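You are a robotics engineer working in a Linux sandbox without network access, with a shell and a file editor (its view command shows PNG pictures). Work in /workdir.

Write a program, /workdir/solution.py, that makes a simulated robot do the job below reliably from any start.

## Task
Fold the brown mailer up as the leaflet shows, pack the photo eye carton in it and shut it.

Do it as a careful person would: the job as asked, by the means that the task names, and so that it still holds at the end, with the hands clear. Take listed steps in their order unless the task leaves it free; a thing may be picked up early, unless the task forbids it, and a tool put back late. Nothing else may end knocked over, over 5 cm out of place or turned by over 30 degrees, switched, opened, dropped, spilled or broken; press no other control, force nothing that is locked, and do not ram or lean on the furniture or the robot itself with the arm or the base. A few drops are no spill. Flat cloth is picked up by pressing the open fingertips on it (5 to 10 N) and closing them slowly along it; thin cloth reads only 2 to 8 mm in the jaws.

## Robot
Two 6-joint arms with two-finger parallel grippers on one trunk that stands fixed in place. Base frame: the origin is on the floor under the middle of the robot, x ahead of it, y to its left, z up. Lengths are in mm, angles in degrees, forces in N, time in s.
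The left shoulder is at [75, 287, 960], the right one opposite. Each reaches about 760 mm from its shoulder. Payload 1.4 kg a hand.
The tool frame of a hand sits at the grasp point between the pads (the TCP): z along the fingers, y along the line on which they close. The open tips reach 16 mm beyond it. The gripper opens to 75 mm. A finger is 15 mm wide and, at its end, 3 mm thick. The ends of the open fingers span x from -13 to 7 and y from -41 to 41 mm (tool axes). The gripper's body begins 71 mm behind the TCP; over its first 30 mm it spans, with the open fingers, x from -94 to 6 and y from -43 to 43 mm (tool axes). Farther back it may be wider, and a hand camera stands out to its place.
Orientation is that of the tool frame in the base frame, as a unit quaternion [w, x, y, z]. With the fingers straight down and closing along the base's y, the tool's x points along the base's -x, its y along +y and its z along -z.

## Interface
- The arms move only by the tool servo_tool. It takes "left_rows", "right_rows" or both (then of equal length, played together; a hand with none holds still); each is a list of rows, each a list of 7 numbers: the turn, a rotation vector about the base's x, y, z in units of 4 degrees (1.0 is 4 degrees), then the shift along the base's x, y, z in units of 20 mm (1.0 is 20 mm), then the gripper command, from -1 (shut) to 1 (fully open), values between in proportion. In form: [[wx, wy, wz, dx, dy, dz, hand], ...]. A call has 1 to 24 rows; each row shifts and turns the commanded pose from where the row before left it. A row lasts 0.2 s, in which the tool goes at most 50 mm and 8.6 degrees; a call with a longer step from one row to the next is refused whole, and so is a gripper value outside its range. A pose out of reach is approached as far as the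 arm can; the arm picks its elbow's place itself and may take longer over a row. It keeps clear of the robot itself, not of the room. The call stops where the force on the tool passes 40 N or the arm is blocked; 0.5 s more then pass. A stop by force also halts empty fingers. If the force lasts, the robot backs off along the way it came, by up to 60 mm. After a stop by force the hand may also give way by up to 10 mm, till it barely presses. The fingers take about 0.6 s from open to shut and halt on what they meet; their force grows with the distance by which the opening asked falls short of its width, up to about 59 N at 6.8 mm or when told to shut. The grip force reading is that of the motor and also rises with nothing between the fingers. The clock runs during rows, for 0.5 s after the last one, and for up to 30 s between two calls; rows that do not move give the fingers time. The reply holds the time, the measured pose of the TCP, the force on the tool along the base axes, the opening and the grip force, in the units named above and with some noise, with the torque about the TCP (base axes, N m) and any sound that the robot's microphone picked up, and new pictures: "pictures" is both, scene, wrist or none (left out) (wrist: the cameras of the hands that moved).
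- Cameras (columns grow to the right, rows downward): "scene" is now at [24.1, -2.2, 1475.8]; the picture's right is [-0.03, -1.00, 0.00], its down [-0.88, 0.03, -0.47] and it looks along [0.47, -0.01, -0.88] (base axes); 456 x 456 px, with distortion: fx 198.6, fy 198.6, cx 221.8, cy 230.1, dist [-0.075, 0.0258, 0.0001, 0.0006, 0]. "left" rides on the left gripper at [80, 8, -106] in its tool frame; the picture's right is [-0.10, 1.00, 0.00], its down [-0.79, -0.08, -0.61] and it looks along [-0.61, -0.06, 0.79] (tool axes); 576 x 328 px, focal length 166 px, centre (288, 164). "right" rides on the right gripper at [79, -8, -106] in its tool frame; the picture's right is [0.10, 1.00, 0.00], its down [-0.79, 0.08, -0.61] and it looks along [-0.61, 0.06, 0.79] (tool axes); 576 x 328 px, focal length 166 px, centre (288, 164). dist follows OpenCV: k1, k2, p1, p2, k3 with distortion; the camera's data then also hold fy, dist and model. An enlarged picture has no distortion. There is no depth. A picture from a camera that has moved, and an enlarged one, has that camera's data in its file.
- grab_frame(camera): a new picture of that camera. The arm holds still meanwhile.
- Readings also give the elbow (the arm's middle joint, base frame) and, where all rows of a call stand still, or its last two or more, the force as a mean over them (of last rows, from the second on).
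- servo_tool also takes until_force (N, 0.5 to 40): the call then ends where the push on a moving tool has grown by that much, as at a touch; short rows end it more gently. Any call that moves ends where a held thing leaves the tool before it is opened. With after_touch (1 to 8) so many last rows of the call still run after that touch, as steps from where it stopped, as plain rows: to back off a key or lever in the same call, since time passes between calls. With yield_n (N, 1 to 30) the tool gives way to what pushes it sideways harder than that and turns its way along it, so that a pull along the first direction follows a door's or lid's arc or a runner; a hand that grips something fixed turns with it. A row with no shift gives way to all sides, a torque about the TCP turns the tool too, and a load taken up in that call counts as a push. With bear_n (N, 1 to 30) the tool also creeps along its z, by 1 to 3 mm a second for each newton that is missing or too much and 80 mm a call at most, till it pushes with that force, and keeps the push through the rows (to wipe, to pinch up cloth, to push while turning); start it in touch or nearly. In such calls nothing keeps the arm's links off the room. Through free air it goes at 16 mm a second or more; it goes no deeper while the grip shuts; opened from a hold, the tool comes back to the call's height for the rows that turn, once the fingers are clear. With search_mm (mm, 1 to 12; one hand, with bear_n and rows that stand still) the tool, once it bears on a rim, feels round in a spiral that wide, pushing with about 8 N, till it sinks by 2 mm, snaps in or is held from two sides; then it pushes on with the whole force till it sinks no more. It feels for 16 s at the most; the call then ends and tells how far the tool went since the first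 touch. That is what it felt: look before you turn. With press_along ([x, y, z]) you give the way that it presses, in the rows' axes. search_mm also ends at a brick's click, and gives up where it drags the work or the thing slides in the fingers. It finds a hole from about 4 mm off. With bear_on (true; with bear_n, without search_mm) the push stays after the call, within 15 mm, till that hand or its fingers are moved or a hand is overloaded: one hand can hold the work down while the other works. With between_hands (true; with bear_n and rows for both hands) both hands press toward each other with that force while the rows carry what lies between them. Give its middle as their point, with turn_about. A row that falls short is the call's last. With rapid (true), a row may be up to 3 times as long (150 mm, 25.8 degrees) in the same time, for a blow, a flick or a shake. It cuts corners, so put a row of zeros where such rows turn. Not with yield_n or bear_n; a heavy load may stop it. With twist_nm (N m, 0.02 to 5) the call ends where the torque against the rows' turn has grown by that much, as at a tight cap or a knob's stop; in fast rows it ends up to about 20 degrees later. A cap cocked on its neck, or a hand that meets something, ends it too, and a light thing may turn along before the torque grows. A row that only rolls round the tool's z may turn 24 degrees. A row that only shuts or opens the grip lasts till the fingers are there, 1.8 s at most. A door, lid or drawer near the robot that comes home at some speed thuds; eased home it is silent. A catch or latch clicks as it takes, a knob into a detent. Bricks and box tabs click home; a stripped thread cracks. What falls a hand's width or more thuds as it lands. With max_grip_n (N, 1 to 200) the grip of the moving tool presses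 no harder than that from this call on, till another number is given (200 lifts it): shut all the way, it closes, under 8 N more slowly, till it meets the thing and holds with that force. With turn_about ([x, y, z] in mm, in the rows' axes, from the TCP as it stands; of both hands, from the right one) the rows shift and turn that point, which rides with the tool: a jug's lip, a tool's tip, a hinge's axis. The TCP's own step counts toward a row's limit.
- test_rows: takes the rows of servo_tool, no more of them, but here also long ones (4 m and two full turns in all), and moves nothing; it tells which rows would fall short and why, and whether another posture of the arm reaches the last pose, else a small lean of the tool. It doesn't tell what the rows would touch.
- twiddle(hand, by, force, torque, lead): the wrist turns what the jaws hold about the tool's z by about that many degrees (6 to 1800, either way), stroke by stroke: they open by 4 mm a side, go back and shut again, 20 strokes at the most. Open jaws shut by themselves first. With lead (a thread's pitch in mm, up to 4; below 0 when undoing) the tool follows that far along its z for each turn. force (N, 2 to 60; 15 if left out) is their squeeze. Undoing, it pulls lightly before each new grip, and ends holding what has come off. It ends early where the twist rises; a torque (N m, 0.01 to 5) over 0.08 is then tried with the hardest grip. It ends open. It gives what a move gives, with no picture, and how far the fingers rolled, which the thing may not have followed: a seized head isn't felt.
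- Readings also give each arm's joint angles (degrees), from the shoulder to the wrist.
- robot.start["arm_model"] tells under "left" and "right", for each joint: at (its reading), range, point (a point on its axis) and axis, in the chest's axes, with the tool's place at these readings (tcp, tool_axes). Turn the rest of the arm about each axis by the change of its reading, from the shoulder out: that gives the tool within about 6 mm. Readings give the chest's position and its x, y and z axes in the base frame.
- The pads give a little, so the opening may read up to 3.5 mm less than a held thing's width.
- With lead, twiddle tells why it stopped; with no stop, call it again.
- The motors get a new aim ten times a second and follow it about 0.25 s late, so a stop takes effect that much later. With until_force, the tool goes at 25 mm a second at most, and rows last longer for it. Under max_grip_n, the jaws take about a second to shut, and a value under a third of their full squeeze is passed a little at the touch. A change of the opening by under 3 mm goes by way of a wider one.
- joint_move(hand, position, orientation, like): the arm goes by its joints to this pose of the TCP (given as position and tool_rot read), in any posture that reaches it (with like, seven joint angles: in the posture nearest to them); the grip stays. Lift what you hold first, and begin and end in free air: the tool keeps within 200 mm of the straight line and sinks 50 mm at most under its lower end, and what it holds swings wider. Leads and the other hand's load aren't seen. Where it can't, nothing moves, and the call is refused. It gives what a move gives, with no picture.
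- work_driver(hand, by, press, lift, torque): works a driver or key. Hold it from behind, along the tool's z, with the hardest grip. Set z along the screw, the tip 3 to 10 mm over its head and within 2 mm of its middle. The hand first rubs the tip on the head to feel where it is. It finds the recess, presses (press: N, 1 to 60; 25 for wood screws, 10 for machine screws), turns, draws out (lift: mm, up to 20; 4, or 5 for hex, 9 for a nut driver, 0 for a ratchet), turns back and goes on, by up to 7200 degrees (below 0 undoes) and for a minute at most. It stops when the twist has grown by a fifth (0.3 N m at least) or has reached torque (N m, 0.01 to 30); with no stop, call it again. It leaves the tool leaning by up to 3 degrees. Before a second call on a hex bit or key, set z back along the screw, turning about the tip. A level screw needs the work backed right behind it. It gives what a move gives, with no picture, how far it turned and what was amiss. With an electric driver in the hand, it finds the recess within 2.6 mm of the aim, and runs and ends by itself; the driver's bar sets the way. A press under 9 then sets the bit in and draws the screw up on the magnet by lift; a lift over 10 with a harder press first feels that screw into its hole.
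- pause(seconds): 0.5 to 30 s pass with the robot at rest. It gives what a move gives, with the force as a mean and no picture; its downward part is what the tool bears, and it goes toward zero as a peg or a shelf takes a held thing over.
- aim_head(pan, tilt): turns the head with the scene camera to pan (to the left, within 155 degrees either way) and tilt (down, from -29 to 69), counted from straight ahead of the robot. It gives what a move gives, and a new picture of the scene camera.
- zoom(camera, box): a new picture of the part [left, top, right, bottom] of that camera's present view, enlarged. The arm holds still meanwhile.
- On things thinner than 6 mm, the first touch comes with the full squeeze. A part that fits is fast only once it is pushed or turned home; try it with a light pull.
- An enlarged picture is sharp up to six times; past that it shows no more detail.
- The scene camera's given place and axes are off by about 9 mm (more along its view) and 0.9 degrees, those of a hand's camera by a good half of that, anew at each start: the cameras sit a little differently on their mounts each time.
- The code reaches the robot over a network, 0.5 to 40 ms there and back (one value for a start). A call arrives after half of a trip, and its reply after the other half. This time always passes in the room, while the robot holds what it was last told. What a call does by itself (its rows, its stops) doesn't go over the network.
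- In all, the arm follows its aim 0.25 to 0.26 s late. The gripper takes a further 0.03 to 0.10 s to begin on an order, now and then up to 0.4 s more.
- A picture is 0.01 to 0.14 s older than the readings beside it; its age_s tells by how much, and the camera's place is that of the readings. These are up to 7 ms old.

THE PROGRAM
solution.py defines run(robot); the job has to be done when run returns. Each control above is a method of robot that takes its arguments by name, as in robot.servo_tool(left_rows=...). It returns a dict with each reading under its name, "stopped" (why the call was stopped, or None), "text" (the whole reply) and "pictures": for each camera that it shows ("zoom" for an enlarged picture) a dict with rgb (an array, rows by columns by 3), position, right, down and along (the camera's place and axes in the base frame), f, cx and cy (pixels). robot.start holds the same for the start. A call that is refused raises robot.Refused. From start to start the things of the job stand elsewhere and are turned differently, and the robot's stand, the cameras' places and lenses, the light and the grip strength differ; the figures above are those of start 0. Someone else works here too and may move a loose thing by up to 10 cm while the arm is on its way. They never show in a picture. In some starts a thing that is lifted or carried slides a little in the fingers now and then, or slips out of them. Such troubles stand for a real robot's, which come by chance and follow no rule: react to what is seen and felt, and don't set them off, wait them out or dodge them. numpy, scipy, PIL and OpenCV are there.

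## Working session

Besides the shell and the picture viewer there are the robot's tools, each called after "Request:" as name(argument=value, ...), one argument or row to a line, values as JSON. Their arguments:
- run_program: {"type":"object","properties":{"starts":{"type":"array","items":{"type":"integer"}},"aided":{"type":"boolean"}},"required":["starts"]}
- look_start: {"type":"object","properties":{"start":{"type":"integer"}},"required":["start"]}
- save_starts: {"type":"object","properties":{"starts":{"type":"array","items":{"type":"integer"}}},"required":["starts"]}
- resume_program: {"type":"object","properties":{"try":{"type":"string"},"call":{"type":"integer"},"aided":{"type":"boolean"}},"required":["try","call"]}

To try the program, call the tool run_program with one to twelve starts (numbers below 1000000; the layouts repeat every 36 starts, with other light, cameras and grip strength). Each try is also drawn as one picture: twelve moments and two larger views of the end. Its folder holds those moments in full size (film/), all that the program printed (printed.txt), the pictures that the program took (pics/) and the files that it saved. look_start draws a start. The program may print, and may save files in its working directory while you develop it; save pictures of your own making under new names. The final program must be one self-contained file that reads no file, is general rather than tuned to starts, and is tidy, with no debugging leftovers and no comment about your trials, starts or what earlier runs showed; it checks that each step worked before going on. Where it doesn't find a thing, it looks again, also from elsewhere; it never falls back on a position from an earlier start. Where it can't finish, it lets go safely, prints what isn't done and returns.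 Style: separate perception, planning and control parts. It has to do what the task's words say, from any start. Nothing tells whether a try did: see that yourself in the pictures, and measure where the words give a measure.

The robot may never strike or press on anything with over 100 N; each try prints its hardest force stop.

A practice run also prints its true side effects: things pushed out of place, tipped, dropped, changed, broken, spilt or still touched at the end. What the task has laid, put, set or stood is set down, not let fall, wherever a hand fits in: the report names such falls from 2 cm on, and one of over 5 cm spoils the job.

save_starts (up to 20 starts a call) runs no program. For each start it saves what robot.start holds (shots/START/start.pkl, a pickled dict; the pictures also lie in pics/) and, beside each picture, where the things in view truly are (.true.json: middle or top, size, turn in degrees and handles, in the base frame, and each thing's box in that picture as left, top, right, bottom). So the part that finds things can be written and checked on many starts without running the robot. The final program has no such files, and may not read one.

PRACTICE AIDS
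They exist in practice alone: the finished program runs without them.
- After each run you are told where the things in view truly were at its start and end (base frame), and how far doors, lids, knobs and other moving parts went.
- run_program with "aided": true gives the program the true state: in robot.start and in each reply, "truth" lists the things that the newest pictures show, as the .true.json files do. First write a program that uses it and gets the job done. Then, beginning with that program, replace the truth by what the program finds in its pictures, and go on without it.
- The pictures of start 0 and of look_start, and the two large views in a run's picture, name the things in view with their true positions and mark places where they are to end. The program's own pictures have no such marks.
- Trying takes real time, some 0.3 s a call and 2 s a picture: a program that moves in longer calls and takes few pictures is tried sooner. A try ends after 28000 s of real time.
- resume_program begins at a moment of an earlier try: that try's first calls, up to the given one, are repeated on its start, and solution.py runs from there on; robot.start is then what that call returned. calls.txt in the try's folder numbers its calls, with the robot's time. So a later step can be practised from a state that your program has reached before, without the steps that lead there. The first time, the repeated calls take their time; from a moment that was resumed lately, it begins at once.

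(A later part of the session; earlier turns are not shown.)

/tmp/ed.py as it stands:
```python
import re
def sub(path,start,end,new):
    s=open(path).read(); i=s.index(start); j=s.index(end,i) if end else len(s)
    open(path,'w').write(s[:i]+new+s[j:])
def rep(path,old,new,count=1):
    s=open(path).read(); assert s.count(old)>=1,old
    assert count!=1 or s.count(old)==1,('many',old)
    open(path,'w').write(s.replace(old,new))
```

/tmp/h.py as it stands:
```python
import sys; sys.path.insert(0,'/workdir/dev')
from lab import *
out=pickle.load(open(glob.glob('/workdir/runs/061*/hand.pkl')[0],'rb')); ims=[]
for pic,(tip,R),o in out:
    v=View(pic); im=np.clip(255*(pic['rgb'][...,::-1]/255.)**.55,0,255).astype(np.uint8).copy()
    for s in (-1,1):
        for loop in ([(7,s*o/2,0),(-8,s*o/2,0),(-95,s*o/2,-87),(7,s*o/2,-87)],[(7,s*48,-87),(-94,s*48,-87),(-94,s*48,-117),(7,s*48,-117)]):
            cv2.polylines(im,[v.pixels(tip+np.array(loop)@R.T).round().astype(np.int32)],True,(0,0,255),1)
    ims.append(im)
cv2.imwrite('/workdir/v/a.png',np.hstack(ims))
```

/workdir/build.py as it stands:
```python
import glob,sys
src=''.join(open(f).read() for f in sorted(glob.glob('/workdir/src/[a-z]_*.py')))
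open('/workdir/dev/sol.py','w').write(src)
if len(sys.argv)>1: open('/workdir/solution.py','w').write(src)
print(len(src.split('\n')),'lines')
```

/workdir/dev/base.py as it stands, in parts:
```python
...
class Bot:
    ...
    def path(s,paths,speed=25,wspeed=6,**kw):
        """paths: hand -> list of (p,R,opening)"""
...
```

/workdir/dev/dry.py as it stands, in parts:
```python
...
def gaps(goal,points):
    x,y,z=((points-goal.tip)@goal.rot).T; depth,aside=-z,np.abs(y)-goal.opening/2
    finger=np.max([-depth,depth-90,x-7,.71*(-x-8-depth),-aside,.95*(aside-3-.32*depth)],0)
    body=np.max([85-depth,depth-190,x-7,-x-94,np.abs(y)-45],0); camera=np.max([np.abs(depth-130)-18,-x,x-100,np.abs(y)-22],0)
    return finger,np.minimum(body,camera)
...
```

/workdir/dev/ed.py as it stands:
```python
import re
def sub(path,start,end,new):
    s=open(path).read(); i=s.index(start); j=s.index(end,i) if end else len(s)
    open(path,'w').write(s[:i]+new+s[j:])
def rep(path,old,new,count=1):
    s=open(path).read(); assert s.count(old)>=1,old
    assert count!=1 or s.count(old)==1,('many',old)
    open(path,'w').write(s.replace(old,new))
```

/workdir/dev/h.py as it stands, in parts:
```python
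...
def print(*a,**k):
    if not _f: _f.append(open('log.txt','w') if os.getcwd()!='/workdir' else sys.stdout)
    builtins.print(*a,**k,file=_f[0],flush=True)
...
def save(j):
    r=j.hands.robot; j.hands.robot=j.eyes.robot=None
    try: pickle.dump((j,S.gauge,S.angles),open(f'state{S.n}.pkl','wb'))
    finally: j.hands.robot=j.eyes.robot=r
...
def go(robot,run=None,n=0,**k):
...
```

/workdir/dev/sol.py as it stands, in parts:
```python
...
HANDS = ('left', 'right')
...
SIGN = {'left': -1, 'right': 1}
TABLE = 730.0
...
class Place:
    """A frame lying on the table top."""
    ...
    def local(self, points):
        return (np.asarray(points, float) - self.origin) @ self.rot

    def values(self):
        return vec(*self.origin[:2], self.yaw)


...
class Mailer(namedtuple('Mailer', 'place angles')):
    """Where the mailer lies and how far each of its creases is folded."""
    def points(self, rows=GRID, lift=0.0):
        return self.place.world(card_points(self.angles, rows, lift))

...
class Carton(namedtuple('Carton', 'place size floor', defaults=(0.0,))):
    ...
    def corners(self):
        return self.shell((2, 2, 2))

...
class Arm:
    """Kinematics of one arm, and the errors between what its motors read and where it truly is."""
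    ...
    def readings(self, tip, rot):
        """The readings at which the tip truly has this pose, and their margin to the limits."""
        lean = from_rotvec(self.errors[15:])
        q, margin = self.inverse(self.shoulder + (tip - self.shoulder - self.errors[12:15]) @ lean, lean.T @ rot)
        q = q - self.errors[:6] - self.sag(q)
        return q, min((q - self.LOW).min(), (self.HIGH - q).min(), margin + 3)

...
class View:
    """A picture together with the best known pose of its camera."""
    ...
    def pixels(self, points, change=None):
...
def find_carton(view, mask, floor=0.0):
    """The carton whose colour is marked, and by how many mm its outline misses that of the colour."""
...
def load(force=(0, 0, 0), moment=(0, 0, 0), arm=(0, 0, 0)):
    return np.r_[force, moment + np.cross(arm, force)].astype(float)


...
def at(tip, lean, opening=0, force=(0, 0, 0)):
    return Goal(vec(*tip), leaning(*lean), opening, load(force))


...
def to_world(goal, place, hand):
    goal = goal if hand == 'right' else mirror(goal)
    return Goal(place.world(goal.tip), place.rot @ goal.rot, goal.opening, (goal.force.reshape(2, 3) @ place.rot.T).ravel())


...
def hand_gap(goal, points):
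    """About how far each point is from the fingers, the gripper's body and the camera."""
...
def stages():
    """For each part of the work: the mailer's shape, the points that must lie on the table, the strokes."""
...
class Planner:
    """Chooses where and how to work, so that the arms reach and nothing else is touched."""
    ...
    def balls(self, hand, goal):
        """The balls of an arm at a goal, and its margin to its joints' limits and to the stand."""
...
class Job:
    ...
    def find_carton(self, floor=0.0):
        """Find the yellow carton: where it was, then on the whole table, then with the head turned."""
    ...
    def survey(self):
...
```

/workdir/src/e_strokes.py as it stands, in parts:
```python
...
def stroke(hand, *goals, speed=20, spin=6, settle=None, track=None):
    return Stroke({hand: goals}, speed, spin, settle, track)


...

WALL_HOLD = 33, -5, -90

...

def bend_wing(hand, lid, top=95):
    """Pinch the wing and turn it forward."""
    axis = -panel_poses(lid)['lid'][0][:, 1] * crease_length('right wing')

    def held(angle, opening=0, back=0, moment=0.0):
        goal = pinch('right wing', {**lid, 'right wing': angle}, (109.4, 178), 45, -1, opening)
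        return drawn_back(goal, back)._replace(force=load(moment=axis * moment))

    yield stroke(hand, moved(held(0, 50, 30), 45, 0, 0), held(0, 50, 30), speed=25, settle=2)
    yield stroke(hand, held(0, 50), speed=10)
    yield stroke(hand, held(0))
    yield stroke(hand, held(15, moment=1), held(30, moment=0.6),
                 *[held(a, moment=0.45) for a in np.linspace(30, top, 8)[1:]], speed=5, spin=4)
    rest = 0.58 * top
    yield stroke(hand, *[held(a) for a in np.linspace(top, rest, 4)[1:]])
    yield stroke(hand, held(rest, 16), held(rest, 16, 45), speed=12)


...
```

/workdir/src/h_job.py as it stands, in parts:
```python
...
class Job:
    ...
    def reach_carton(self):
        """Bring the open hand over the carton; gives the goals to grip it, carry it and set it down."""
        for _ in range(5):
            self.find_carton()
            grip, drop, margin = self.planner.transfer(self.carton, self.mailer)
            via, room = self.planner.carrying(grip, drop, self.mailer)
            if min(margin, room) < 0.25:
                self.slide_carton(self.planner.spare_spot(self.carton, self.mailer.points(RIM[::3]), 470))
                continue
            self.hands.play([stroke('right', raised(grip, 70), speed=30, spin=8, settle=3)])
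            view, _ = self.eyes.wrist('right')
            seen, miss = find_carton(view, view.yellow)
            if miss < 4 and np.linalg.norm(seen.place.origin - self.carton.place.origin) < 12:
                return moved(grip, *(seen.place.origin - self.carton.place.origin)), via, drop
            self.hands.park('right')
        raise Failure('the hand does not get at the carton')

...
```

```bash
cd /workdir && grep -n "def find_carton" -A48 src/d_see.py; sed -n 1,75p src/d_see.py
```

```text
290:def find_carton(view, mask, floor=0.0):
291-    """The carton whose colour is marked, and by how many mm its outline misses that of the colour."""
292-    scale = (view.position[2] - TABLE) / view.focal[0]
293-    labels, count = ndimage.label(grown(mask, 2 * int(9 / scale) + 1))
294-    areas = ndimage.sum(mask, labels, range(count + 1))
295-    if areas.max() * scale**2 < 250:
296-        return None, np.inf
297-    spots = np.argwhere(mask & (labels == areas.argmax()))[:, ::-1].astype(float)
298-    ground = view.ground(spots, TABLE + floor + 17)[:, :2].astype(np.float32)
299-    (x, y), (length, width), yaw = cv2.minAreaRect(ground)
300-    ways = np.array([cos(np.arange(0, 360, 10)), sin(np.arange(0, 360, 10))])
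301-    extents, fits = (spots @ ways).max(0) + 0.8, []
302-    for size in Carton.SIZES:
303-        def misfit(values):
304-            corners = view.pixels(Carton(Place(*values), size, floor).corners())
305-            return ((corners @ ways).max(0) - extents) * scale
306-
307-        fit = least_squares(misfit, (x, y, yaw + 90 * (width > length)), loss='soft_l1')
308-        fits.append((Carton(Place(*fit.x), size, floor), np.sqrt(np.mean(misfit(fit.x) ** 2))))
309-    return min(fits, key=lambda fit: fit[1])


# -------------------------------------------------------------------------------- perception

class View:
    """A picture together with the best known pose of its camera."""

    def __init__(self, picture):
        self.rgb = picture['rgb']
        self.position = np.array(picture['position'], float)
        self.rot = axes(picture['along'], np.array(picture['right'], float))
        self.focal = vec(picture['f'], picture.get('fy') or picture['f'])
        self.centre = vec(picture['cx'], picture['cy']) - 0.5
        self.dist = picture.get('dist')
        self.colours()

    def colours(self):
        """Balance the colours on the grey of the table, then mark card, cartons and gripper."""
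        smooth = cv2.GaussianBlur(self.rgb.astype(np.float32), (0, 0), 0.7)
        light = smooth.mean(2)
        warmth = (smooth[..., 0] + 8) / (smooth[..., 2] + 8)
        bright = (light > 0.6 * np.percentile(light, 97)) & (smooth[..., 1] < 1.35 * smooth[..., 0])
        coolest = np.percentile(warmth[bright], 8)
        grey = np.median(smooth[bright & (warmth < 1.12 * coolest) & (warmth > 0.95 * coolest)], 0)
        tint = smooth / grey
        red, green, blue = tint.transpose(2, 0, 1)
        self.light, self.chroma = tint.mean(2), red - blue
        self.strength = self.chroma / (red + 0.05)
        hue = (green - blue) / np.maximum(self.chroma, 1e-3)
        self.yellow = shrunk((self.strength > 0.42) & (hue > 0.68) & (hue < 1.15), 2)
        self.green = shrunk((green - red > 0.18 * green) & (green > blue) & (self.light > 0.2), 2)
        self.brown = ((self.strength > 0.15) & (self.strength < 0.72) & (hue > 0.25) & (hue < 0.95)
                      & (self.light > 0.12) & ~grown(self.yellow, 5))
        self.hidden = shrunk((self.light < 0.56) & (self.strength < 0.15), 5)

    def hide(self, centres, radii):
        """Mark what lies behind these balls as hidden."""
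        mask = self.hidden.astype(np.uint8)
        for pixel, depth, radius in zip(self.pixels(centres), self.depth(centres), radii):
            cv2.circle(mask, tuple(map(int, pixel)), int(self.focal[0] * radius / max(depth, 50)), 1, -1)
        self.hidden = (mask > 0) & ~shrunk(self.brown, 5)

    def nudge(self, change):
        self.position = self.position + change[:3]
        self.rot = from_rotvec(change[3:]) @ self.rot

    def depth(self, points):
        return (points - self.position) @ self.rot[:, 2]

    def pixels(self, points, change=None):
        position, rot = self.position, self.rot
        if change is not None:
            position, rot = position + change[:3], from_rotvec(change[3:]) @ rot
        seen = (np.asarray(points, float) - position) @ rot
        flat = seen[..., :2] / np.maximum(seen[..., 2:], 1.0)
        if self.dist is not None:
            r2 = np.minimum((flat**2).sum(-1, keepdims=True), 4.0)
            flat = flat * (1 + self.dist[0] * r2 + self.dist[1] * r2**2)
        return self.centre + self.focal * flat

    def cast(self, points, height=TABLE):
        """Where the lines of sight through these points reach this height."""
        rays = points - self.position
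        return self.position + rays * (height - self.position[2]) / rays[..., 2:]

    def ground(self, pixels, height=TABLE):
        flat = (pixels - self.centre) / self.focal
        return self.cast(self.position + np.c_[flat, np.ones(len(flat))] @ self.rot.T, height)

    def inside(self, pixels, border=3):
        return ((pixels >= border) & (pixels < vec(*self.light.shape[::-1]) - 1 - border)).all(-1)


def shrunk(mask, size):
    """The mask without its specks and hairs."""
```

View /workdir/runs/103_start14/pics/336_right.png

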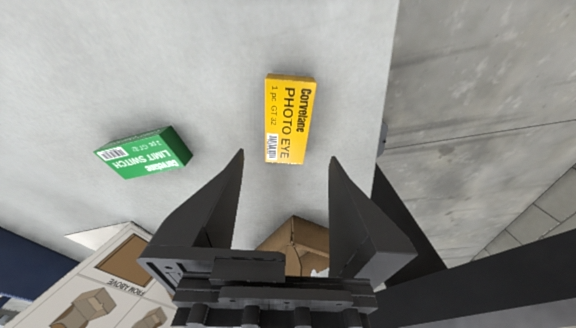

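```bash
cd /workdir && cat > /tmp/t1.py <<'E'
import sys,json; sys.path.insert(0,'/workdir/dev')
from sol import *
from PIL import Image
ims=[]
for n in ('336','352'):
    p=json.load(open(f'runs/103_start14/pics/{n}_right.json')); 
    if n=='336': print({k:v for k,v in p.items() if k!='truth'})
    rgb=np.array(Image.open(f'runs/103_start14/pics/{n}_right.png').convert('RGB'))
    pic=dict(rgb=rgb,position=p.get('position'),along=p.get('along'),right=p.get('right'),f=p.get('f'),cx=p.get('cx'),cy=p.get('cy'))
    v=View(pic); c,miss=find_carton(v,v.yellow); print(c.place.values(),c.size,miss)
    im=cv2.resize(rgb[50:190,220:360],None,fx=4,fy=4,interpolation=cv2.INTER_NEAREST)
    m=cv2.resize(v.yellow[50:190,220:360].astype(np.uint8),None,fx=4,fy=4,interpolation=cv2.INTER_NEAREST)
    cs,_=cv2.findContours(m,cv2.RETR_LIST,cv2.CHAIN_APPROX_NONE); cv2.drawContours(im,cs,-1,(255,0,0),1)
    for q in v.pixels(c.corners()): cv2.circle(im,tuple(((q+0.5-(220,50))*4).astype(int)),3,(0,0,255),-1)
    ims.append(im)
Image.fromarray(np.hstack(ims)).save('/tmp/a.png')
E
python3 /tmp/t1.py
```

```text
{'position': [597.1, -254.9, 928.7], 'right': [-0.8545, -0.5191, 0.0214], 'down': [-0.4, 0.6837, 0.6104], 'along': [-0.3315, 0.5129, -0.7918], 'f': 166.5, 'cx': 288.0, 'cy': 164.0, 'age_s': 0.023}
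[ 549.04995093 -186.98332041  119.31780319] (95, 48, 26) 4.710052057599687
[ 550.79113711 -189.11813483  119.75346321] (95, 48, 26) 3.625700791347285
```

View /tmp/a.png

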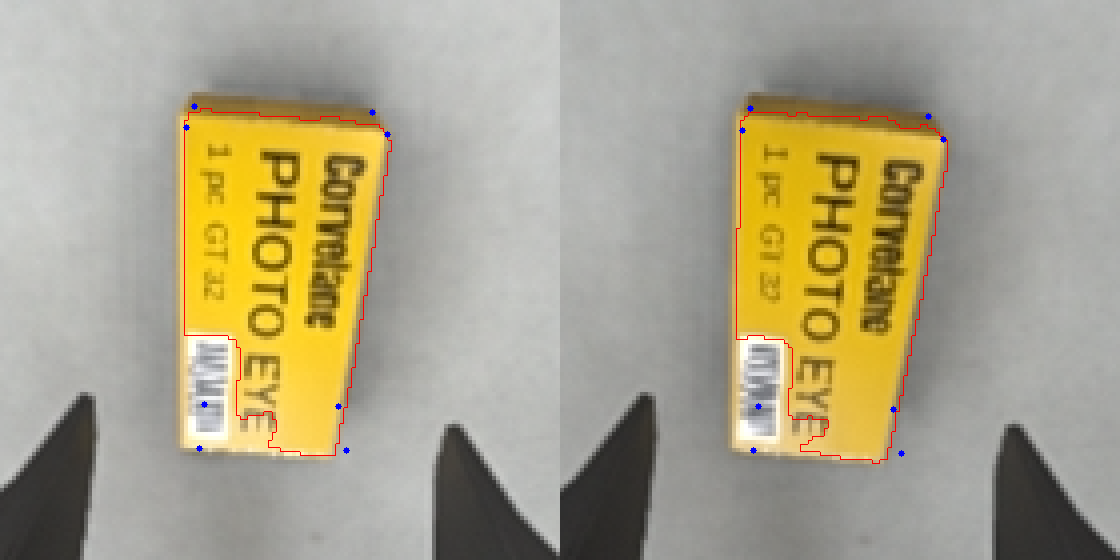

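```bash
cd /workdir && sed -n 74,84p src/d_see.py && cat > /tmp/e1.py <<'E'
import sys; sys.path.insert(0,'/workdir/dev')
from ed import *
rep('src/h_job.py','if miss < 4 and np','if miss < 10 and np')
E
python3 /tmp/e1.py && python3 build.py
```

```text
def shrunk(mask, size):
    """The mask without its specks and hairs."""
    return cv2.morphologyEx(mask.astype(np.uint8), cv2.MORPH_OPEN, np.ones((size, size), np.uint8)) > 0


def grown(mask, size):
    return cv2.dilate(mask.astype(np.uint8), cv2.getStructuringElement(cv2.MORPH_ELLIPSE, (size, size))) > 0


def sample(image, pixels):
    grid = np.asarray(pixels, np.float32).reshape(len(pixels), -1, 2)
2141 lines
```

Request:
resume_program(
  try="runs/102_start14",
  call=277,
  aided=true,
)

```text
start 14: the program ran to its end; ended at 522 s after 45 calls; force stops 0; side effects: none; picture: runs/104_start14/film.png
truly, at the start (base frame, mm): brown mailer middle [382.0, 86.0, 731.0], turned -81.0 degrees; photo eye carton middle [549.0, -175.0, 743.0], turned 117.0 degrees; brown mailer inside top [386.0, 86.0, 733.0], turned -81.0 degrees; brown mailer left front ear middle [283.0, 185.0, 731.0], turned to -0.0 degrees (shut 90.0, open 0.0); brown mailer front wall middle [301.0, 72.0, 731.0], turned to 0.0 degrees (shut 90.0, open 0.0); brown mailer left outer wall middle [363.0, 204.0, 731.0], turned to -0.0 degrees (shut 90.0, open 0.0); brown mailer left wall top middle [358.0, 233.0, 731.0], turned to 0.0 degrees (shut 90.0, open 0.0); brown mailer left inner wall middle [353.0, 262.0, 731.0], turned to 0.0 degrees (shut 90.0, open 0.0); brown mailer left back ear middle [444.0, 212.0, 731.0], turned to 0.0 degrees (shut 90.0, open 0.0); brown mailer back wall middle [465.0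, 99.0, 731.0], turned to -0.0 degrees (shut 90.0, open 0.0); brown mailer right front ear middle [321.0, -41.0, 731.0], turned to -0.0 degrees (shut 90.0, open 0.0); brown mailer right outer wall middle [402.0, -33.0, 731.0], turned to -0.0 degrees (shut 90.0, open 0.0); brown mailer left lid wing middle [529.0, 212.0, 731.0], turned to 0.0 degrees (shut 90.0, open 0.0); brown mailer right wall top middle [407.0, -62.0, 731.0], turned to 0.0 degrees (shut 90.0, open 0.0); brown mailer right back ear middle [482.0, -14.0, 731.0], turned to 0.0 degrees (shut 90.0, open 0.0); brown mailer lid middle [545.0, 112.0, 731.0], turned to -0.0 degrees (shut 90.0, open 0.0)
truly, at the end (base frame, mm): brown mailer middle [386.0, 65.0, 731.0], turned -86.0 degrees; photo eye carton middle [383.0, 48.0, 746.0], turned 94.0 degrees; brown mailer inside top [390.0, 65.0, 733.0], turned -86.0 degrees; brown mailer left lid wing middle [446.0, 170.0, 840.0], turned to 0.3 degrees (shut 90.0, open 0.0); brown mailer left wall top middle [380.0, 155.0, 785.0], turned to 81.0 degrees (shut 90.0, open 0.0); leaflet middle [595.0, 368.0, 863.0], turned -39.0 degrees; brown mailer left outer wall middle [380.0, 158.0, 758.0], turned to 89.5 degrees (shut 90.0, open 0.0); brown mailer left inner wall middle [380.0, 151.0, 760.0], turned to 98.1 degrees (shut 90.0, open 0.0); brown mailer left back ear middle [414.0, 157.0, 759.0], turned to 89.4 degrees (shut 90.0, open 0.0)
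truly, parts that move: brown mailer left front ear turns from 90 (shut) to 0 (open) degrees: -0 at the start, -0 to -0 on the way, -0 at the end; brown mailer front wall turns from 90 (shut) to 0 (open) degrees: 0 at the start, 0 to 89.3 on the way, 89.3 at the end; brown mailer left outer wall turns from 90 (shut) to 0 (open) degrees: -0 at the start, -0 to 89.5 on the way, 89.5 at the end; brown mailer left wall top turns from 90 (shut) to 0 (open) degrees: 0 at the start, 0 to 81 on the way, 81 at the end; brown mailer left inner wall turns from 90 (shut) to 0 (open) degrees: 0 at the start, 0 to 98.1 on the way, 98.1 at the end; brown mailer left back ear turns from 90 (shut) to 0 (open) degrees: 0 at the start, 0 to 89.4 on the way, 89.4 at the end; brown mailer back wall turns from 90 (shut) to 0 (open) degrees: -0 at the start, -0 to 84.9 on the way, 84.9 at the end; brown mailer right front ear turns from 90 (shut) to 0 (open) degrees: -0 at the start, -0 to 89.5 on the way, 89.5 at the end
```

```bash
cd /workdir && cat $(ls -d runs/*|tail -1)/log.txt
```

```text
== #277 pack t0
 #279 l [-34.4 -40.8  28.7] e [ 1.4 -2.   0.6] 1d o2.3 g53 
 #280 l [-33.5 -39.6  23.9] e [ 2.3 -0.8 -0.2] 0d o2.3 g53 
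#281 look bring 0.87 err[-0.7 -0.7]-0.2 mv[-1.  1.]0 
 #282 l [ 51.5 -59.7  20.7] e [ 3.2 -3.2 -3.2] 1d o24.5 g0 
 #283 l [ 80.3 -53.9  87.1] e [ 2.   2.5 -1.7] 1d o24.5 g0 
#285 look pack 0.90 err[-0.6 -0.9]-0.2 mv[1. 1.]0 
#286 carton carton_is_packed None None inf 
#287 carton find_carton [ 560. -183.  120.] 26 1.0 err[0.3 1.9]0 z13 tilt0
transfer 1.2 back [0. 0. 1.] x [ 1. -0.  0.]
 #288 r [244.8 168.7  78.3] e [-2.2  0.1  0.3] 2d o71.8 g0 
#289 carton reach_carton [ 558. -181.  122.] 26 5.2 err[2.6 2.9]2 z13 tilt0
 #294 r [243.8 168.8  46. ] e [-1.6  2.2  3. ] 1d o71.8 g0 
 #295 r [244.9 165.5   7.5] e [-0.4 -1.1 -0.5] 0d o71.8 g0 
 #296 r [246.3 167.4   7.3] e [ 0.9  0.8 -0.7] 0d o47.2 g31 
 #297 r [281.1  58.9  48.1] e [-0.9 -1.1 -3.4] 1d o47.2 g31 
#298 look pack 0.91 err[-0.6 -1.1]-0.2 mv[1. 1.]0 
 #303 r [12.4 -1.2 61. ] e [ 0.4 -1.2 -5.5] 1d o47.2 g32 
 #304 r [12.2 -2.3 23.2] e [ 0.2 -2.3 -2.3] 1d o47.2 g31 
 #305 r [14.6 -3.1 13.8] e [ 2.6 -3.1  2.3] 1d o47.2 g32 
 #306 r [11.6  2.   6.8] e [-0.4  2.  -5.7] 0d o57.8 g0 
 #307 r [177.4 -26.4  82.1] e [ 0.4 -1.4  0.6] 1d o57.8 g0 
#309 look pack 0.88 err[-0.7 -1.2]-0.1 mv[1. 2.]-0 
#310 carton carton_is_packed [381.  43.  92.] 48 0.8 err[-0.5  2.5]-0 z16 tilt0
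== #310 fold_wing_l t35
#311 look lean_on 0.90 err[-0.7 -1. ]-0.1 mv[1. 1.]0 
 #317 r [91.3  5.8 70.2] e [0.8 5.8 4.2] 1d o0.0 g41 
 #318 r [89.7 11.8 66.5] e [-0.8 11.8  9.5] 3d o0.0 g41 
 #319 r [113.3   6.5  35.8] e [ 22.8   6.5 -21.2] 7d o0.0 g41 
#320 look lean_on 0.74 err[-0.4 -0.5]-0.7 mv[-6.  1.]4 
Trouble in the step "fold the left wing": the hand has missed the side wall.
GAVE UP fold the left wing Lo=90 Lt=81 Li=98 Ri=99 LF=90 LB=89 Ro=90 Rt=80 F=89 B=85 lid=-1 Lw=0 RF=90 RB=90 flap=0 Rw=-1
calls 322 real 46s cpu 3s sim 522s
```

```bash
cd /workdir && cat > /tmp/t1.py <<'E'
import sys,pickle; sys.path.insert(0,'/workdir/dev')
from sol import *
np.set_printoptions(precision=0,suppress=True,linewidth=200)
arms={h:Arm(h,(60,-300*SIGN[h],960)) for h in HANDS}
m,e,l,y,g=pickle.load(open('/workdir/data/survey.pkl','rb'))[14]
P=Planner(arms,e,l,[])
for place in (Place(386,50,-89),Place(362,154,-88)):
  M=Mailer(place,{**P.stages['lid'].angles,'back':86}); card=M.points(); card=card[card[:,2]>TABLE+60]
  for lean,y0 in (((33,-5,-90),0),((33,-20,-90),-20),((33,-30,-90),-20),((33,-5,0),0),((33,-10,0),-10),((25,-10,0),-10),((33,-10,-30),-15),((33,-10,30),-15),((33,-10,90),-15),((40,-10,0),-10)):
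    goal=to_world(at((90.5,y0,57),lean,0,(0,0,-20)),place,'right')
    c,r,mm=P.balls('right',goal); gaps=cdist(c,card).min(1)-r; hg=hand_gap(goal,card)
    print(lean,y0,f'{mm:.1f} ball{gaps.argmin()} {gaps.min():.0f} hand {hg.min():.0f}',place.local(card[hg.argmin()]),arms['right'].readings(goal.tip,goal.rot)[0])
E
python3 /tmp/t1.py; grep -n "hold_wall\|WALL_HOLD\|def hold_side\|def hold_" dev/job.py | head
```

```text
(33, -5, -90) 0 4.9 ball15 -20 hand -10 [126.  66. 134.] [ 24.  36. 107.  18.  61.  28.]
(33, -20, -90) -20 2.7 ball15 20 hand 24 [ 77.  69. 175.] [ 28.  26. 127.  -5.  70.  33.]
(33, -30, -90) -20 1.8 ball15 39 hand 39 [ 70.  69. 185.] [ 31.  22. 135. -18.  78.  35.]
(33, -5, 0) 0 4.9 ball18 18 hand 22 [126.  65. 118.] [ 32.  29. 114.  14.  64. -54.]
(33, -10, 0) -10 4.3 ball18 35 hand 34 [126.  64. 110.] [ 34.  25. 121.   6.  68. -51.]
(25, -10, 0) -10 4.7 ball18 37 hand 35 [126.  64. 110.] [ 38.  27. 116.  14.  76. -50.]
(33, -10, -30) -15 4.6 ball14 12 hand 13 [ 77.  68. 167.] [ 32.  27. 118.   9.  67. -24.]
(33, -10, 30) -15 3.2 ball18 52 hand 33 [122.  65. 124.] [ 36.  22. 128.   2.  69. -79.]
(33, -10, 90) -15 -2.0 ball24 29 hand 36 [123.  66. 142.] [  34.   22.  137.   -6.   67. -142.]
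(40, -10, 0) -10 4.0 ball18 34 hand 34 [126.  64. 110.] [ 31.  25. 125.  -0.  61. -52.]
(33, -5, -90) 0 4.3 ball15 -19 hand -10 [126.  66. 134.] [38. 42. 98. 16. 66. 41.]
(33, -20, -90) -20 1.8 ball15 21 hand 24 [ 77.  69. 175.] [ 44.  32. 116.  -4.  78.  45.]
(33, -30, -90) -20 1.0 ball15 39 hand 39 [ 70.  69. 185.] [ 47.  30. 123. -14.  87.  46.]
(33, -5, 0) 0 5.2 ball18 19 hand 22 [126.  65. 118.] [ 46.  37. 101.  14.  69. -41.]
(33, -10, 0) -10 4.9 ball18 36 hand 34 [126.  64. 110.] [ 48.  34. 107.   8.  74. -39.]
(25, -10, 0) -10 5.0 ball18 37 hand 35 [126.  64. 110.] [ 51.  37.  99.  18.  80. -39.]
(33, -10, -30) -15 5.0 ball14 13 hand 13 [ 77.  68. 167.] [ 46.  35. 105.   9.  73. -11.]
(33, -10, 30) -15 3.9 ball18 52 hand 33 [122.  65. 124.] [ 51.  31. 114.   3.  75. -67.]
(33, -10, 90) -15 -0.8 ball24 29 hand 36 [123.  66. 142.] [  50.   29.  125.   -6.   75. -128.]
(40, -10, 0) -10 4.8 ball18 35 hand 34 [126.  64. 110.] [ 46.  32. 113.  -2.  68. -39.]
200:def hold_wall(L,h,F=16):
234:    hold_wall(L,'left'); tuck(L,'right')
```

```bash
cd /workdir && cat > /tmp/e1.py <<'E'
import sys; sys.path.insert(0,'/workdir/dev')
from ed import *
sub('src/e_strokes.py','WALL_HOLD = ','def bend_wing','''def on_wall(x, z, force=0.0):
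    return at((x, -20, z), (33, -19, -90), 0, (0, 0, -force))


def hold_wall(hand, force=20):
    """Hold the tray down by the top of a side wall."""
    yield stroke(hand, on_wall(180, 130), on_wall(135, 110), on_wall(90.5, 68), settle=1)
    yield stroke(hand, on_wall(90.5, 58), speed=4)
    yield stroke(hand, on_wall(90.5, 58, force))


def leave_wall(hand):
    yield stroke(hand, on_wall(90.5, 58), on_wall(90.5, 70), speed=8)
    yield stroke(hand, on_wall(135, 110), on_wall(180, 130))


''')
E
python3 /tmp/e1.py && python3 build.py && python3 dev/why.py lid 1,4,6,9,13,14,17; cat > solution.py <<'E'
import sys; sys.path.insert(0,'/workdir/dev')
from h import *
def run(robot):
    go(robot,'104',310,tries=1,verbose=('pack','fold_wing_l','fold_wing_r','fold_flap','shut_lid'))
E
cat dev/why.py; tail -3 runs/104_start14/calls.txt; head -3 runs/104_start14/calls.txt
```

```text
2142 lines
import pickle,sys
sys.path.insert(0,'/workdir/dev')
from sol import *
np.set_printoptions(precision=0,suppress=True,linewidth=200)
def why(P,name,place,n=5):
    rows=[]
    for hand,goal,other in moments(P.stages[name].strokes):
        g=to_world(goal,place,hand); m=P.margin(hand,g,other and to_world(other,place,OTHER[hand]))
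        c,r,m0=P.balls(hand,g); a=P.arms[hand]; q,lim=a.readings(g.tip,g.rot); ld=q+a.give(q,a.bearable(q,g.force)); j=np.minimum(np.minimum(q,ld)-Arm.LOW,Arm.HIGH-np.maximum(q,ld))
        kind='gap/obst' if m<m0-1e-6 else f'j{j.argmin()+1}' if abs(j.min()/12-m)<1e-6 else 'far' if abs(lim/12-m)<1e-6 else 'stand'
        rows.append((m,f'{hand[0]}{goal.tip}o{goal.opening:.0f} {kind} {m:.1f}'))
    print('    ',' | '.join(t for m,t in sorted(rows)[:n]))
if __name__=='__main__':
    S=pickle.load(open('/workdir/data/survey.pkl','rb'))
    arms={h:Arm(h,(60,-300*SIGN[h],960)) for h in HANDS}
    for a in arms.values(): a.errors=a.errors*0
    for i in map(int,sys.argv[2:]):
        m,e,lf,Y,G=S[i]; P=Planner(arms,e,lf,[G])
        for name in sys.argv[1].split(','):
            p,mg=P.place_for(name,Place(380,80,-75),[]); print(i,f'd{e.offset:.0f}',name,p.values(),f'e{e.beyond(p.origin):.0f} {mg:.1f}'); why(P,name,p)
320 516.2 s zoom
321 519.4 s servo_tool
322 522.5 s servo_tool
1 2.6 s servo_tool
2 2.6 s zoom
3 2.9 s zoomTraceback (most recent call last):
  File "/workdir/dev/why.py", line 17, in <module>
    for i in map(int,sys.argv[2:]):
             ~~~^^^^^^^^^^^^^^^^^^
ValueError: invalid literal for int() with base 10: '1,4,6,9,13,14,17'
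```

```bash
cd /workdir && python3 dev/why.py lid 1 6 13 14 17
```

```text
1 d241 lid [374. 118. -88.] e105 0.9
     l[176.  64. 144.]o50 j6 0.9 | r[ 18.  67. 198.]o56 far 1.0 | r[ 12.  66. 190.]o0 far 1.0 | r[ 12.  66. 190.]o56 far 1.0 | l[142.  60. 123.]o37 j6 1.5
6 d259 lid [362. 154. -88.] e105 0.3
     l[176.  64. 144.]o50 j6 0.3 | r[ 12.  66. 190.]o0 far 0.4 | r[ 12.  66. 190.]o56 far 0.4 | r[ 18.  67. 198.]o56 far 0.4 | l[142.  60. 123.]o37 j6 0.8
13 d238 lid [386.  96. -90.] e105 1.2
     l[176.  64. 144.]o50 j6 1.2 | r[ 18.  67. 198.]o56 far 1.3 | r[ 12.  66. 190.]o0 far 1.3 | r[ 12.  66. 190.]o56 far 1.3 | l[142.  60. 123.]o37 j6 1.8
14 d153 lid [386.  58. -88.] e159 1.9
     l[176.  64. 144.]o50 j4 1.9 | r[ 18.  67. 198.]o56 far 2.1 | r[128.  67. 198.]o56 j4 2.1 | r[ 12.  15. 172.]o0 stand 2.1 | r[ 12.  66. 190.]o0 far 2.2
17 d254 lid [374. 133. -89.] e105 0.6
     r[ 18.  67. 198.]o56 far 0.6 | r[ 12.  66. 190.]o0 far 0.6 | r[ 12.  66. 190.]o56 far 0.6 | l[176.  64. 144.]o50 j6 0.7 | l[142.  60. 123.]o37 j6 1.2
```

Request:
resume_program(
  try="runs/104_start14",
  call=310,
  aided=true,
)

```text
start 14: the program ran to its end; ended at 615 s after 62 calls; force stops 0; side effects: none; picture: runs/105_start14/film.png
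truly, at the start (base frame, mm): brown mailer middle [382.0, 86.0, 731.0], turned -81.0 degrees; photo eye carton middle [549.0, -175.0, 743.0], turned 117.0 degrees; brown mailer inside top [386.0, 86.0, 733.0], turned -81.0 degrees; brown mailer left front ear middle [283.0, 185.0, 731.0], turned to -0.0 degrees (shut 90.0, open 0.0); brown mailer front wall middle [301.0, 72.0, 731.0], turned to 0.0 degrees (shut 90.0, open 0.0); brown mailer left outer wall middle [363.0, 204.0, 731.0], turned to -0.0 degrees (shut 90.0, open 0.0); brown mailer left wall top middle [358.0, 233.0, 731.0], turned to 0.0 degrees (shut 90.0, open 0.0); brown mailer left inner wall middle [353.0, 262.0, 731.0], turned to 0.0 degrees (shut 90.0, open 0.0); brown mailer left back ear middle [444.0, 212.0, 731.0], turned to 0.0 degrees (shut 90.0, open 0.0); brown mailer back wall middle [465.0, 99.0, 731.0], turned to -0.0 degrees (shut 90.0, open 0.0); brown mailer right front ear middle [321.0, -41.0, 731.0], turned to -0.0 degrees (shut 90.0, open 0.0); brown mailer right outer wall middle [402.0, -33.0, 731.0], turned to -0.0 degrees (shut 90.0, open 0.0); brown mailer left lid wing middle [529.0, 212.0, 731.0], turned to 0.0 degrees (shut 90.0, open 0.0); brown mailer right wall top middle [407.0, -62.0, 731.0], turned to 0.0 degrees (shut 90.0, open 0.0); brown mailer right back ear middle [482.0, -14.0, 731.0], turned to 0.0 degrees (shut 90.0, open 0.0); brown mailer lid middle [545.0, 112.0, 731.0], turned to -0.0 degrees (shut 90.0, open 0.0)
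truly, at the end (base frame, mm): brown mailer middle [397.0, 58.0, 731.0], turned -90.0 degrees; photo eye carton middle [394.0, 42.0, 746.0], turned 90.0 degrees; brown mailer inside top [401.0, 58.0, 733.0], turned -90.0 degrees; leaflet middle [595.0, 368.0, 863.0], turned -39.0 degrees; brown mailer left wall top middle [396.0, 149.0, 785.0], turned to 81.6 degrees (shut 90.0, open 0.0); brown mailer left lid wing middle [436.0, 146.0, 841.0], turned to 72.9 degrees (shut 90.0, open 0.0); brown mailer left outer wall middle [396.0, 152.0, 758.0], turned to 89.5 degrees (shut 90.0, open 0.0); brown mailer left inner wall middle [396.0, 145.0, 759.0], turned to 97.6 degrees (shut 90.0, open 0.0)
truly, parts that move: brown mailer left front ear turns from 90 (shut) to 0 (open) degrees: -0 at the start, -0 to -0 on the way, -0 at the end; brown mailer front wall turns from 90 (shut) to 0 (open) degrees: 0 at the start, 0 to 89.3 on the way, 89.2 at the end; brown mailer left outer wall turns from 90 (shut) to 0 (open) degrees: -0 at the start, -0 to 90.5 on the way, 89.5 at the end; brown mailer left wall top turns from 90 (shut) to 0 (open) degrees: 0 at the start, 0 to 81.6 on the way, 81.6 at the end; brown mailer left inner wall turns from 90 (shut) to 0 (open) degrees: 0 at the start, 0 to 98.1 on the way, 97.6 at the end; brown mailer left back ear turns from 90 (shut) to 0 (open) degrees: 0 at the start, 0 to 90 on the way, 89.5 at the end; brown mailer back wall turns from 90 (shut) to 0 (open) degrees: -0 at the start, -0 to 88.5 on the way, 88.5 at the end; brown mailer right front ear turns from 90 (shut) to 0 (open) degrees: -0 at the start, -0 to 89.5 on the way, 89.5 at the end
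```

```bash
cd /workdir && cat $(ls -d runs/*|tail -1)/log.txt
```

```text
== #310 fold_wing_l t30
#311 look lean_on 0.92 err[-0.7 -0.8]0.2 mv[1. 0.]-0 
 #314 r [ 90.9 -19.4  68.6] e [0.4 0.6 0.6] 1d o0.1 g41 
 #315 r [ 91.4 -21.1  59.4] e [ 0.9 -1.1  1.4] 1d o0.1 g40 
 #316 r [ 93.6 -21.5  57.2] e [ 3.1 -1.5 -0.8] 1d o0.1 g41 
#317 look lean_on 0.77 err[-0.8 -1.3]-0.0 mv[1. 1.]-0 
#318 look fold_wing 0.74 err[-0.9 -1.1]-0.1 mv[1. 1.]0 Lw1/?
 #321 l [131.3  73.4 143.7] e [0.7 0.3 0.5] 0d o50.1 g0 
 #322 l [110.4  68.2 124.4] e [ 1.  -2.3  2.2] 0d o50.1 g0 
 #323 l [111.2  69.7 122.3] e [ 1.8 -0.9  0.2] 0d o2.1 g53 
 #325 l [ 80.1  42.3 125.9] e [ 0.  -1.6  0.4] 1d o2.1 g52 
 #326 l [ 97.8  47.3 125.3] e [-0.1 -1.3  0.4] 1d o2.1 g53 
 #327 l [116.9  30.  164. ] e [0.8 3.4 4.4] 1d o16.2 g0 
 #331 l [142.6  68.9 122.7] e [0.3 0.8 0.2] 0d o37.1 g0 
 #332 l [ 93.4  63.5 122.5] e [ 1.   0.8 -0.7] 0d o48.4 g0 
 #333 l [ 70.9  65.2 122.6] e [ 4.   2.8 -0.6] 1d o34.4 g0 
 #334 l [ 71.3  73.9 122.9] e [8.9 5.5 0.5] 2d o4.3 g12 
 #335 l [107.4  62.2 122.7] e [ 3.1  0.  -0.5] 1d o48.5 g0 
 #336 l [140.6  60.4 121.4] e [ 1.2 -1.8 -1.8] 1d o48.5 g0 
#338 look fold_wing 0.76 err[-1.  -0.4]-0.1 mv[4. 7.]-4 Lw77/?
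== #338 fold_wing_r t70
 #339 r [ 94.  -17.9  67.6] e [ 3.5  2.1 -2.4] 1d o0.1 g41 
 #340 r [180.9 -15.  130. ] e [0.9 5.  0. ] 1d o0.1 g41 
#342 look lean_on 0.86 err[-0.6 -0.7]-0.3 mv[1. 1.]0 
 #347 l [ 90.3 -19.4  69.5] e [-0.2  0.6  1.5] 0d o0.0 g37 
 #348 l [ 90.4 -22.1  58.9] e [-0.1 -2.1  0.9] 1d o0.0 g37 
 #349 l [ 91.5 -23.3  56.2] e [ 1.  -3.3 -1.8] 1d o0.0 g37 
#350 look lean_on 0.89 err[-1.  -0.2]-0.0 mv[1. 0.]0 
#351 look fold_wing 0.84 err[-1.  -0.5]-0.0 mv[1. 0.]0 Rw0/?
 #353 r [129.5  71.3 142.2] e [-1.1  0.7 -1.3] 1d o49.9 g0 
 #354 r [111.2  66.8 120.7] e [ 1.8 -1.8 -1.7] 1d o49.9 g0 
 #355 r [110.4  68.  120.6] e [ 1.  -0.6 -1.8] 1d o2.1 g53 
 #357 r [ 79.7  40.4 123.7] e [-0.3 -1.5 -1.2] 1d o2.1 g54 
 #358 r [ 97.8  45.6 122.9] e [-0.1 -0.9 -1.5] 1d o2.1 g53 
 #359 r [115.4  25.4 161.2] e [-0.6  2.   2.7] 1d o15.9 g0 
 #363 r [141.5  66.7 123.4] e [-0.8  0.6  0.7] 0d o36.9 g0 
 #364 r [ 90.9  54.5 123.4] e [-1.5 -6.2  0.3] 1d o48.0 g0 
 #365 r [ 70.4  67.1 124.2] e [3.5 6.6 1.1] 1d o34.2 g1 
 #366 r [ 74.5  74.6 121.7] e [12.1  8.2 -0.9] 2d o3.6 g0 
 #367 r [105.4  59.3 120.1] e [ 1.  -0.9 -3. ] 1d o49.8 g0 
 #368 r [140.3  59.3 122.1] e [ 0.9 -0.9 -1.1] 1d o49.8 g0 
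#370 look fold_wing 0.89 err[-0.5 -2. ]-0.4 mv[-3.  6.]4 Rw69/?
Trouble in the step "fold the right wing": the wing sticks out.
GAVE UP fold the right wing Lo=90 Lt=82 Li=98 Ri=99 LF=90 LB=90 Ro=90 Rt=80 F=89 B=88 lid=2 Lw=73 RF=90 RB=90 flap=0 Rw=66
calls 372 real 121s cpu 4s sim 615s
```

```bash
cd /workdir && sed -n 150,236p dev/job.py
```

```text
      u=vec(cos(yaw+flip),sin(yaw+flip),0); v=np.cross(EZ,u)
      for a in range(-15,46,6):
        for b in (0,-6,6,-12,12):
          R=axes(-unit(EZ+u*np.tan(np.radians(a))+v*np.tan(np.radians(b))),u)
          for end in (0,180):
            T=turn(EZ,M.yaw+end-yaw-flip); g0=Goal(vec(c[0],c[1],736),R,0,NO_FORCE); g1=Goal(M.world((8,-8,9.5)),T@R,0,NO_FORCE)
            m=min(arm_balls(arm,g._replace(tip=g.tip+EZ*dz))[2] for g in (g0,g1) for dz in (0,75))
            sc=min(m,20)-abs(b)*.4-abs(a)*.03-(80 if (g1.rot[:,0]@M.rot[:,0])<0 else 0)
            if best is None or sc>best[0]: best=sc,g0,g1,(flip,a,b,end,m)
    _,g0,g1,info=best; print(info); up=lambda g,dz,o: g._replace(tip=g.tip+EZ*dz,opening=o)
    H.move(h,shift(L,up(g1,110,75),215,-10,0),up(g0,110,75),up(g0,40,75),speed=25,spin=8); H.settle(h,2); H.move(h,up(g0,0,75),speed=8); H.move(h,up(g0,0,44),Goal()); L.st(h,'carton')
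    H.move(h,up(g0,75,44),shift(L,up(g1,75,44),215,-10,0),up(g1,75,44),up(g1,20,44),speed=15); H.settle(h,2); H.move(h,up(g1,0,44)._replace(force=W((0,0,-4))),speed=4); L.st(h,'down')
    H.move(h,up(g1,1,62)); H.move(h,up(g1,80,62),shift(L,up(g1,110,62),150,-30,0),speed=15); L.st(h,'packed','z')
def lid_angles(L): return {k:L.angles.get(k,0) for k in ('back','lid')}
def crease(L,h,name,top=80,ln=45,along=None,squeeze=False,r=27):
    """pinch, turn, then straddle and squeeze; name is 'wing' or 'flap'"""
    H=L.H; S=Side(L.M,h); A=lid_angles(L); n='flap' if name=='flap' else 'right wing'; real=n if name=='flap' else f'{h} wing'; L.expect(skip=(real,))
    pn=PANELS[n]; out=vec(*pn.outward); ang=-ln if name=='flap' else 90-ln; along=along or (45 if name=='flap' else 178)
    spot=lambda r: pn.hinge+out*r+np.abs(out[::-1])*along
    rot,sh=panel_poses(A)['lid']; axis=L.M.rot@rot@vec(PANELS[real].outward[1],-PANELS[real].outward[0],0); ln_=crease_length(n)
    def G(a,o,back=0,m=0):
        g=S.grip(n,{**A,n:a},spot(r),ang,-1,o); return g._replace(tip=g.tip-g.rot[:,2]*back,force=W(m=axis*m*ln_))
    H.move(h,G(0,50,90),G(0,50,45),speed=25); H.settle(h,2); H.move(h,G(0,50),speed=10); H.move(h,G(0,0)); L.st(h,'held','z')
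    H.move(h,G(15,0,0,1),G(30,0,0,.6),*[G(a,0,0,.45) for a in np.linspace(30,top,8)[1:]],speed=5,spin=4); L.st(h,'turned','z')
    a=top*.58; H.move(h,*[G(b,0) for b in np.linspace(top,a,4)[1:]]); H.move(h,G(a,16),G(a,16,45),speed=12); L.st(h,'free','z'); L.expect({real:a})
    if squeeze: crush(L,h,name,top*.49,ln,along,squeeze)
def crush(L,h,name,rest,ln=45,along=30,mode=True):
    H=L.H; S=Side(L.M,h); A=lid_angles(L); n='flap' if name=='flap' else 'right wing'; real=n if name=='flap' else f'{h} wing'
    pn=PANELS[n]; out=vec(*pn.outward); spot=lambda r: pn.hinge+out*r+np.abs(out[::-1])*along; rot,sh=panel_poses(A)['lid']
    nn=L.M.rot@rot[:,2]; o3=L.M.rot@rot@vec(*PANELS[real].outward,0); k=crease_length(n)/154
    def T(a,F=0,rad=35,up=0,gap=16,n=None):
        o=(n or rad*sin(a))+gap; g=S.grip('lid',A,spot(rad*cos(a)+(5 if name=='flap' else 10)+up),-ln,-1,o)
        return g._replace(tip=g.tip+nn*(o/2-gap),force=W((nn*cos(a)-o3*sin(a))*F*k))
    a0=rest-10; far=T(a0,up=22)
    H.move(h,far._replace(tip=far.tip+EZ*12),far,speed=20); H.settle(h,2); L.st(h,'straddle'); L.expect(skip=(real,'lid'))
    H.move(h,T(a0),T((a0+90)/2,1.5,33),T(90,2.5,32),speed=6); L.st(h,'90','z'); H.move(h,T(115,3,33,gap=14),T(135,3,36,gap=9),speed=6); L.st(h,'over','z')
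    H.move(h,T(150,1,36,gap=4),T(180,0,30,gap=1.5,n=6)._replace(opening=0 if mode=='keep' else P.get('sq',3)),Goal(),speed=4); L.st(h,'squeezed','z')
    if mode=='keep': L.expect({real:170}); return
    H.move(h,T(150,gap=6),T(130,gap=10),T(110),T(90),T(70),speed=6); H.move(h,T(70,up=35),speed=15); L.st(h,'rest','z'); L.expect({real:90})
def flap(L,h,X=38,ln=45,tool=68,back=-52,fore=10):
    H=L.H; S=Side(L.M,h); A=lid_angles(L); L.expect(skip=('flap',)); a0=A['back']+A['lid']-90; axis=L.M.rot[:,0]
    def G(a,t,o=0,out=0,m=0,F=0):
        An={'back':A['back'],'lid':a+90-A['back'],'flap':t-a}; g=S.grip('flap',An,(X,218.7+27),-ln,-1,o,(0,-F*cos(a),-F*sin(a)))
        return tag(g._replace(tip=g.tip-g.rot[:,2]*out,force=g.force+W(m=axis*m*154)),An)
    H.move(h,G(a0,a0,50,90),G(a0,a0,50,45),speed=25); H.settle(h,2); H.move(h,G(a0,a0,50),speed=10); H.move(h,G(a0,a0)); L.st(h,'held','z')
    H.move(h,G(a0,a0+15,m=1),*[G(a0,t,m=.5) for t in np.linspace(a0+30,tool,4)],speed=5,spin=4); L.st(h,'turned','z')
    H.move(h,G(a0-14,tool,m=.5,F=-2),*[G(a,tool,m=.6,F=-1.5) for a in np.linspace(-28,back,3)],speed=6); L.st(h,'back','z')
    H.move(h,*[G(a,tool,m=.3) for a in np.linspace(back,fore,6)[1:]],speed=8); L.st(h,'fore','z')
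    H.move(h,G(0,60)); H.move(h,G(0,60,20),G(0,60,20,45),speed=12); L.st(h,'free','z')
P.update(wall=(33,-5,-90),wallat=(90.5,0),tX=12,tln=33)
def hold_wall(L,h,F=16):
    H=L.H; S=Side(L.M,h); ln=P['wall']; X,Y=P['wallat']; L.expect(skip=(f'{h} top',f'{h} inner',f'{h} outer'))
    H.move(h,S.at((X+45,Y-20,110),ln),S.at((X,Y,66),ln),speed=20); H.settle(h,1); H.move(h,S.at((X,Y,57),ln),speed=4); H.move(h,S.at((X,Y,57),ln,0,(0,0,-F))); L.st(h,'wall','z',move=True)
def tuck(L,h,part=0):
    H=L.H; S=Side(L.M,h); X,ln=P['tX'],P['tln']; th0=L.angles['flap']; L.expect(skip=('lid','flap'))
    def pts(B,a,th,s,r):
        rot,sh=panel_poses({'back':B,'lid':a+90-B})['lid']; c=sh+rot@vec(X,218.7,0)
        return c+rot@vec(0,-s,-1.5),c+rot@vec(0,r*cos(th)+1.5*sin(th),r*sin(th)-1.5*cos(th)),rot
    def G(rear,tilt,o,ang,F=(0,0,0)):
        Rt=turn(EX,tilt); R=Rt@axes(-vec(sin(ln),0,cos(ln)),EX)
        return tag(S.world(rear+Rt@vec(0,-o/2,7*sin(ln)),R,o,F),ang)
    def U(B,a,s,tilt=0,o=75,F=0,off=(0,0,0),th=th0):
        rear,_,rot=pts(B,a,th,s,0); return G(rear+off,tilt,o,{'back':B,'lid':a+90-B,'flap':th},rot[:,2]*F)
    def T(B,a,th,s,r=36,F=(0,0,0)):
        rear,front,_=pts(B,a,th,s,r); v=rear-front; return G(rear,bearing(v[1:]),np.linalg.norm(v),{'back':B,'lid':a+90-B,'flap':th},F)
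    s=33
    if part<1:
        H.move(h,U(85,0,s,off=(0,10,50)),U(85,0,s,off=(0,8,0)),speed=20); H.settle(h,1.5); L.st(h,'over')
        H.track(h,U(91,10,s,F=.3),U(91,20,s,F=.5),U(91,35,s,F=.8),step=7); L.st(h,'35','z')
        H.track(h,U(91,47,s,-2,F=1),U(91,58,s,-5,F=1),step=5); L.st(h,'58','z'); L.save()
    H.track(h,T(91,58,th0,s,37,(0,0,-.8)),T(91,58,75,s+1,36,(0,.3,-.8))); L.st(h,'75','z')
    H.track(h,T(91,59,92,s+2,35,(0,.8,-.8)),T(91,60,110,s+3,35,(0,1,-.8))); L.st(h,'110','left'); L.save()
    hinge=vec(X,55.3,54.4)
    def now():
        p,R=H.pose(h); o=H.goal[h].opening; R=S.flip[:,None]*(L.M.rot.T@R)*vec(1,S.flip[0],1); tilt=bearing(-R[1:,1]); v=L.M.local(p)*S.flip-turn(EX,tilt)@vec(0,-o/2,7*sin(ln))-hinge
        H.bias[h]=np.zeros(6); H.goal[h]=H.goal[h]._replace(tip=p); return bearing((v[2],-v[1]))+1.2,np.hypot(*v[1:]),tilt,o
    a,r,tilt,o=now(); print(f'a {a:.0f} r {r:.0f} tilt {tilt:.0f} o {o:.0f}') if not L.dry else 0
    def V(a,tilt,o,F,up=0): return G(hinge+r*vec(0,-sin(a-1.2),cos(a-1.2))+EZ*up,tilt,o,{},F*vec(0,-cos(a),-sin(a)))
    H.track(h,V((a+71)/2,tilt+(71-a)/2,o,1.2),V(71,tilt+71-a,o,1.2),step=3); L.st(h,'in','left'); L.save()
    a,r,tilt,o=now(); print(f'a {a:.0f} r {r:.0f} tilt {tilt:.0f} o {o:.0f}') if not L.dry else 0
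    H.track(h,V(a+1,tilt-8,o+8,1.3),V(a+3,tilt-20,o+22,1.5)); L.st(h,'clear','left')
    H.track(h,V(a+7,2,68,1.5),V(86,0,68,2),V(93,0,68,3)); L.st(h,'pressed','left'); L.save()
    H.move(h,V(90,0,68,0),V(90,0,68,0,20),speed=4); H.move(h,shift(L,V(90,0,68,0,80),40*SIGN[h],0,0),speed=20); L.st(h,'shut','z')
def seq(L):
    hold_wall(L,'left'); tuck(L,'right')
```

```bash
cd /workdir && cat > solution.py <<'E'
import sys; sys.path.insert(0,'/workdir/dev')
from h import *
def run(robot):
    go(robot,'105',338,tries=1,peek=('fold_wing_r',),only=('Rw','lid','B'),stop='fold_flap')
E
```

```text
(no output)
```

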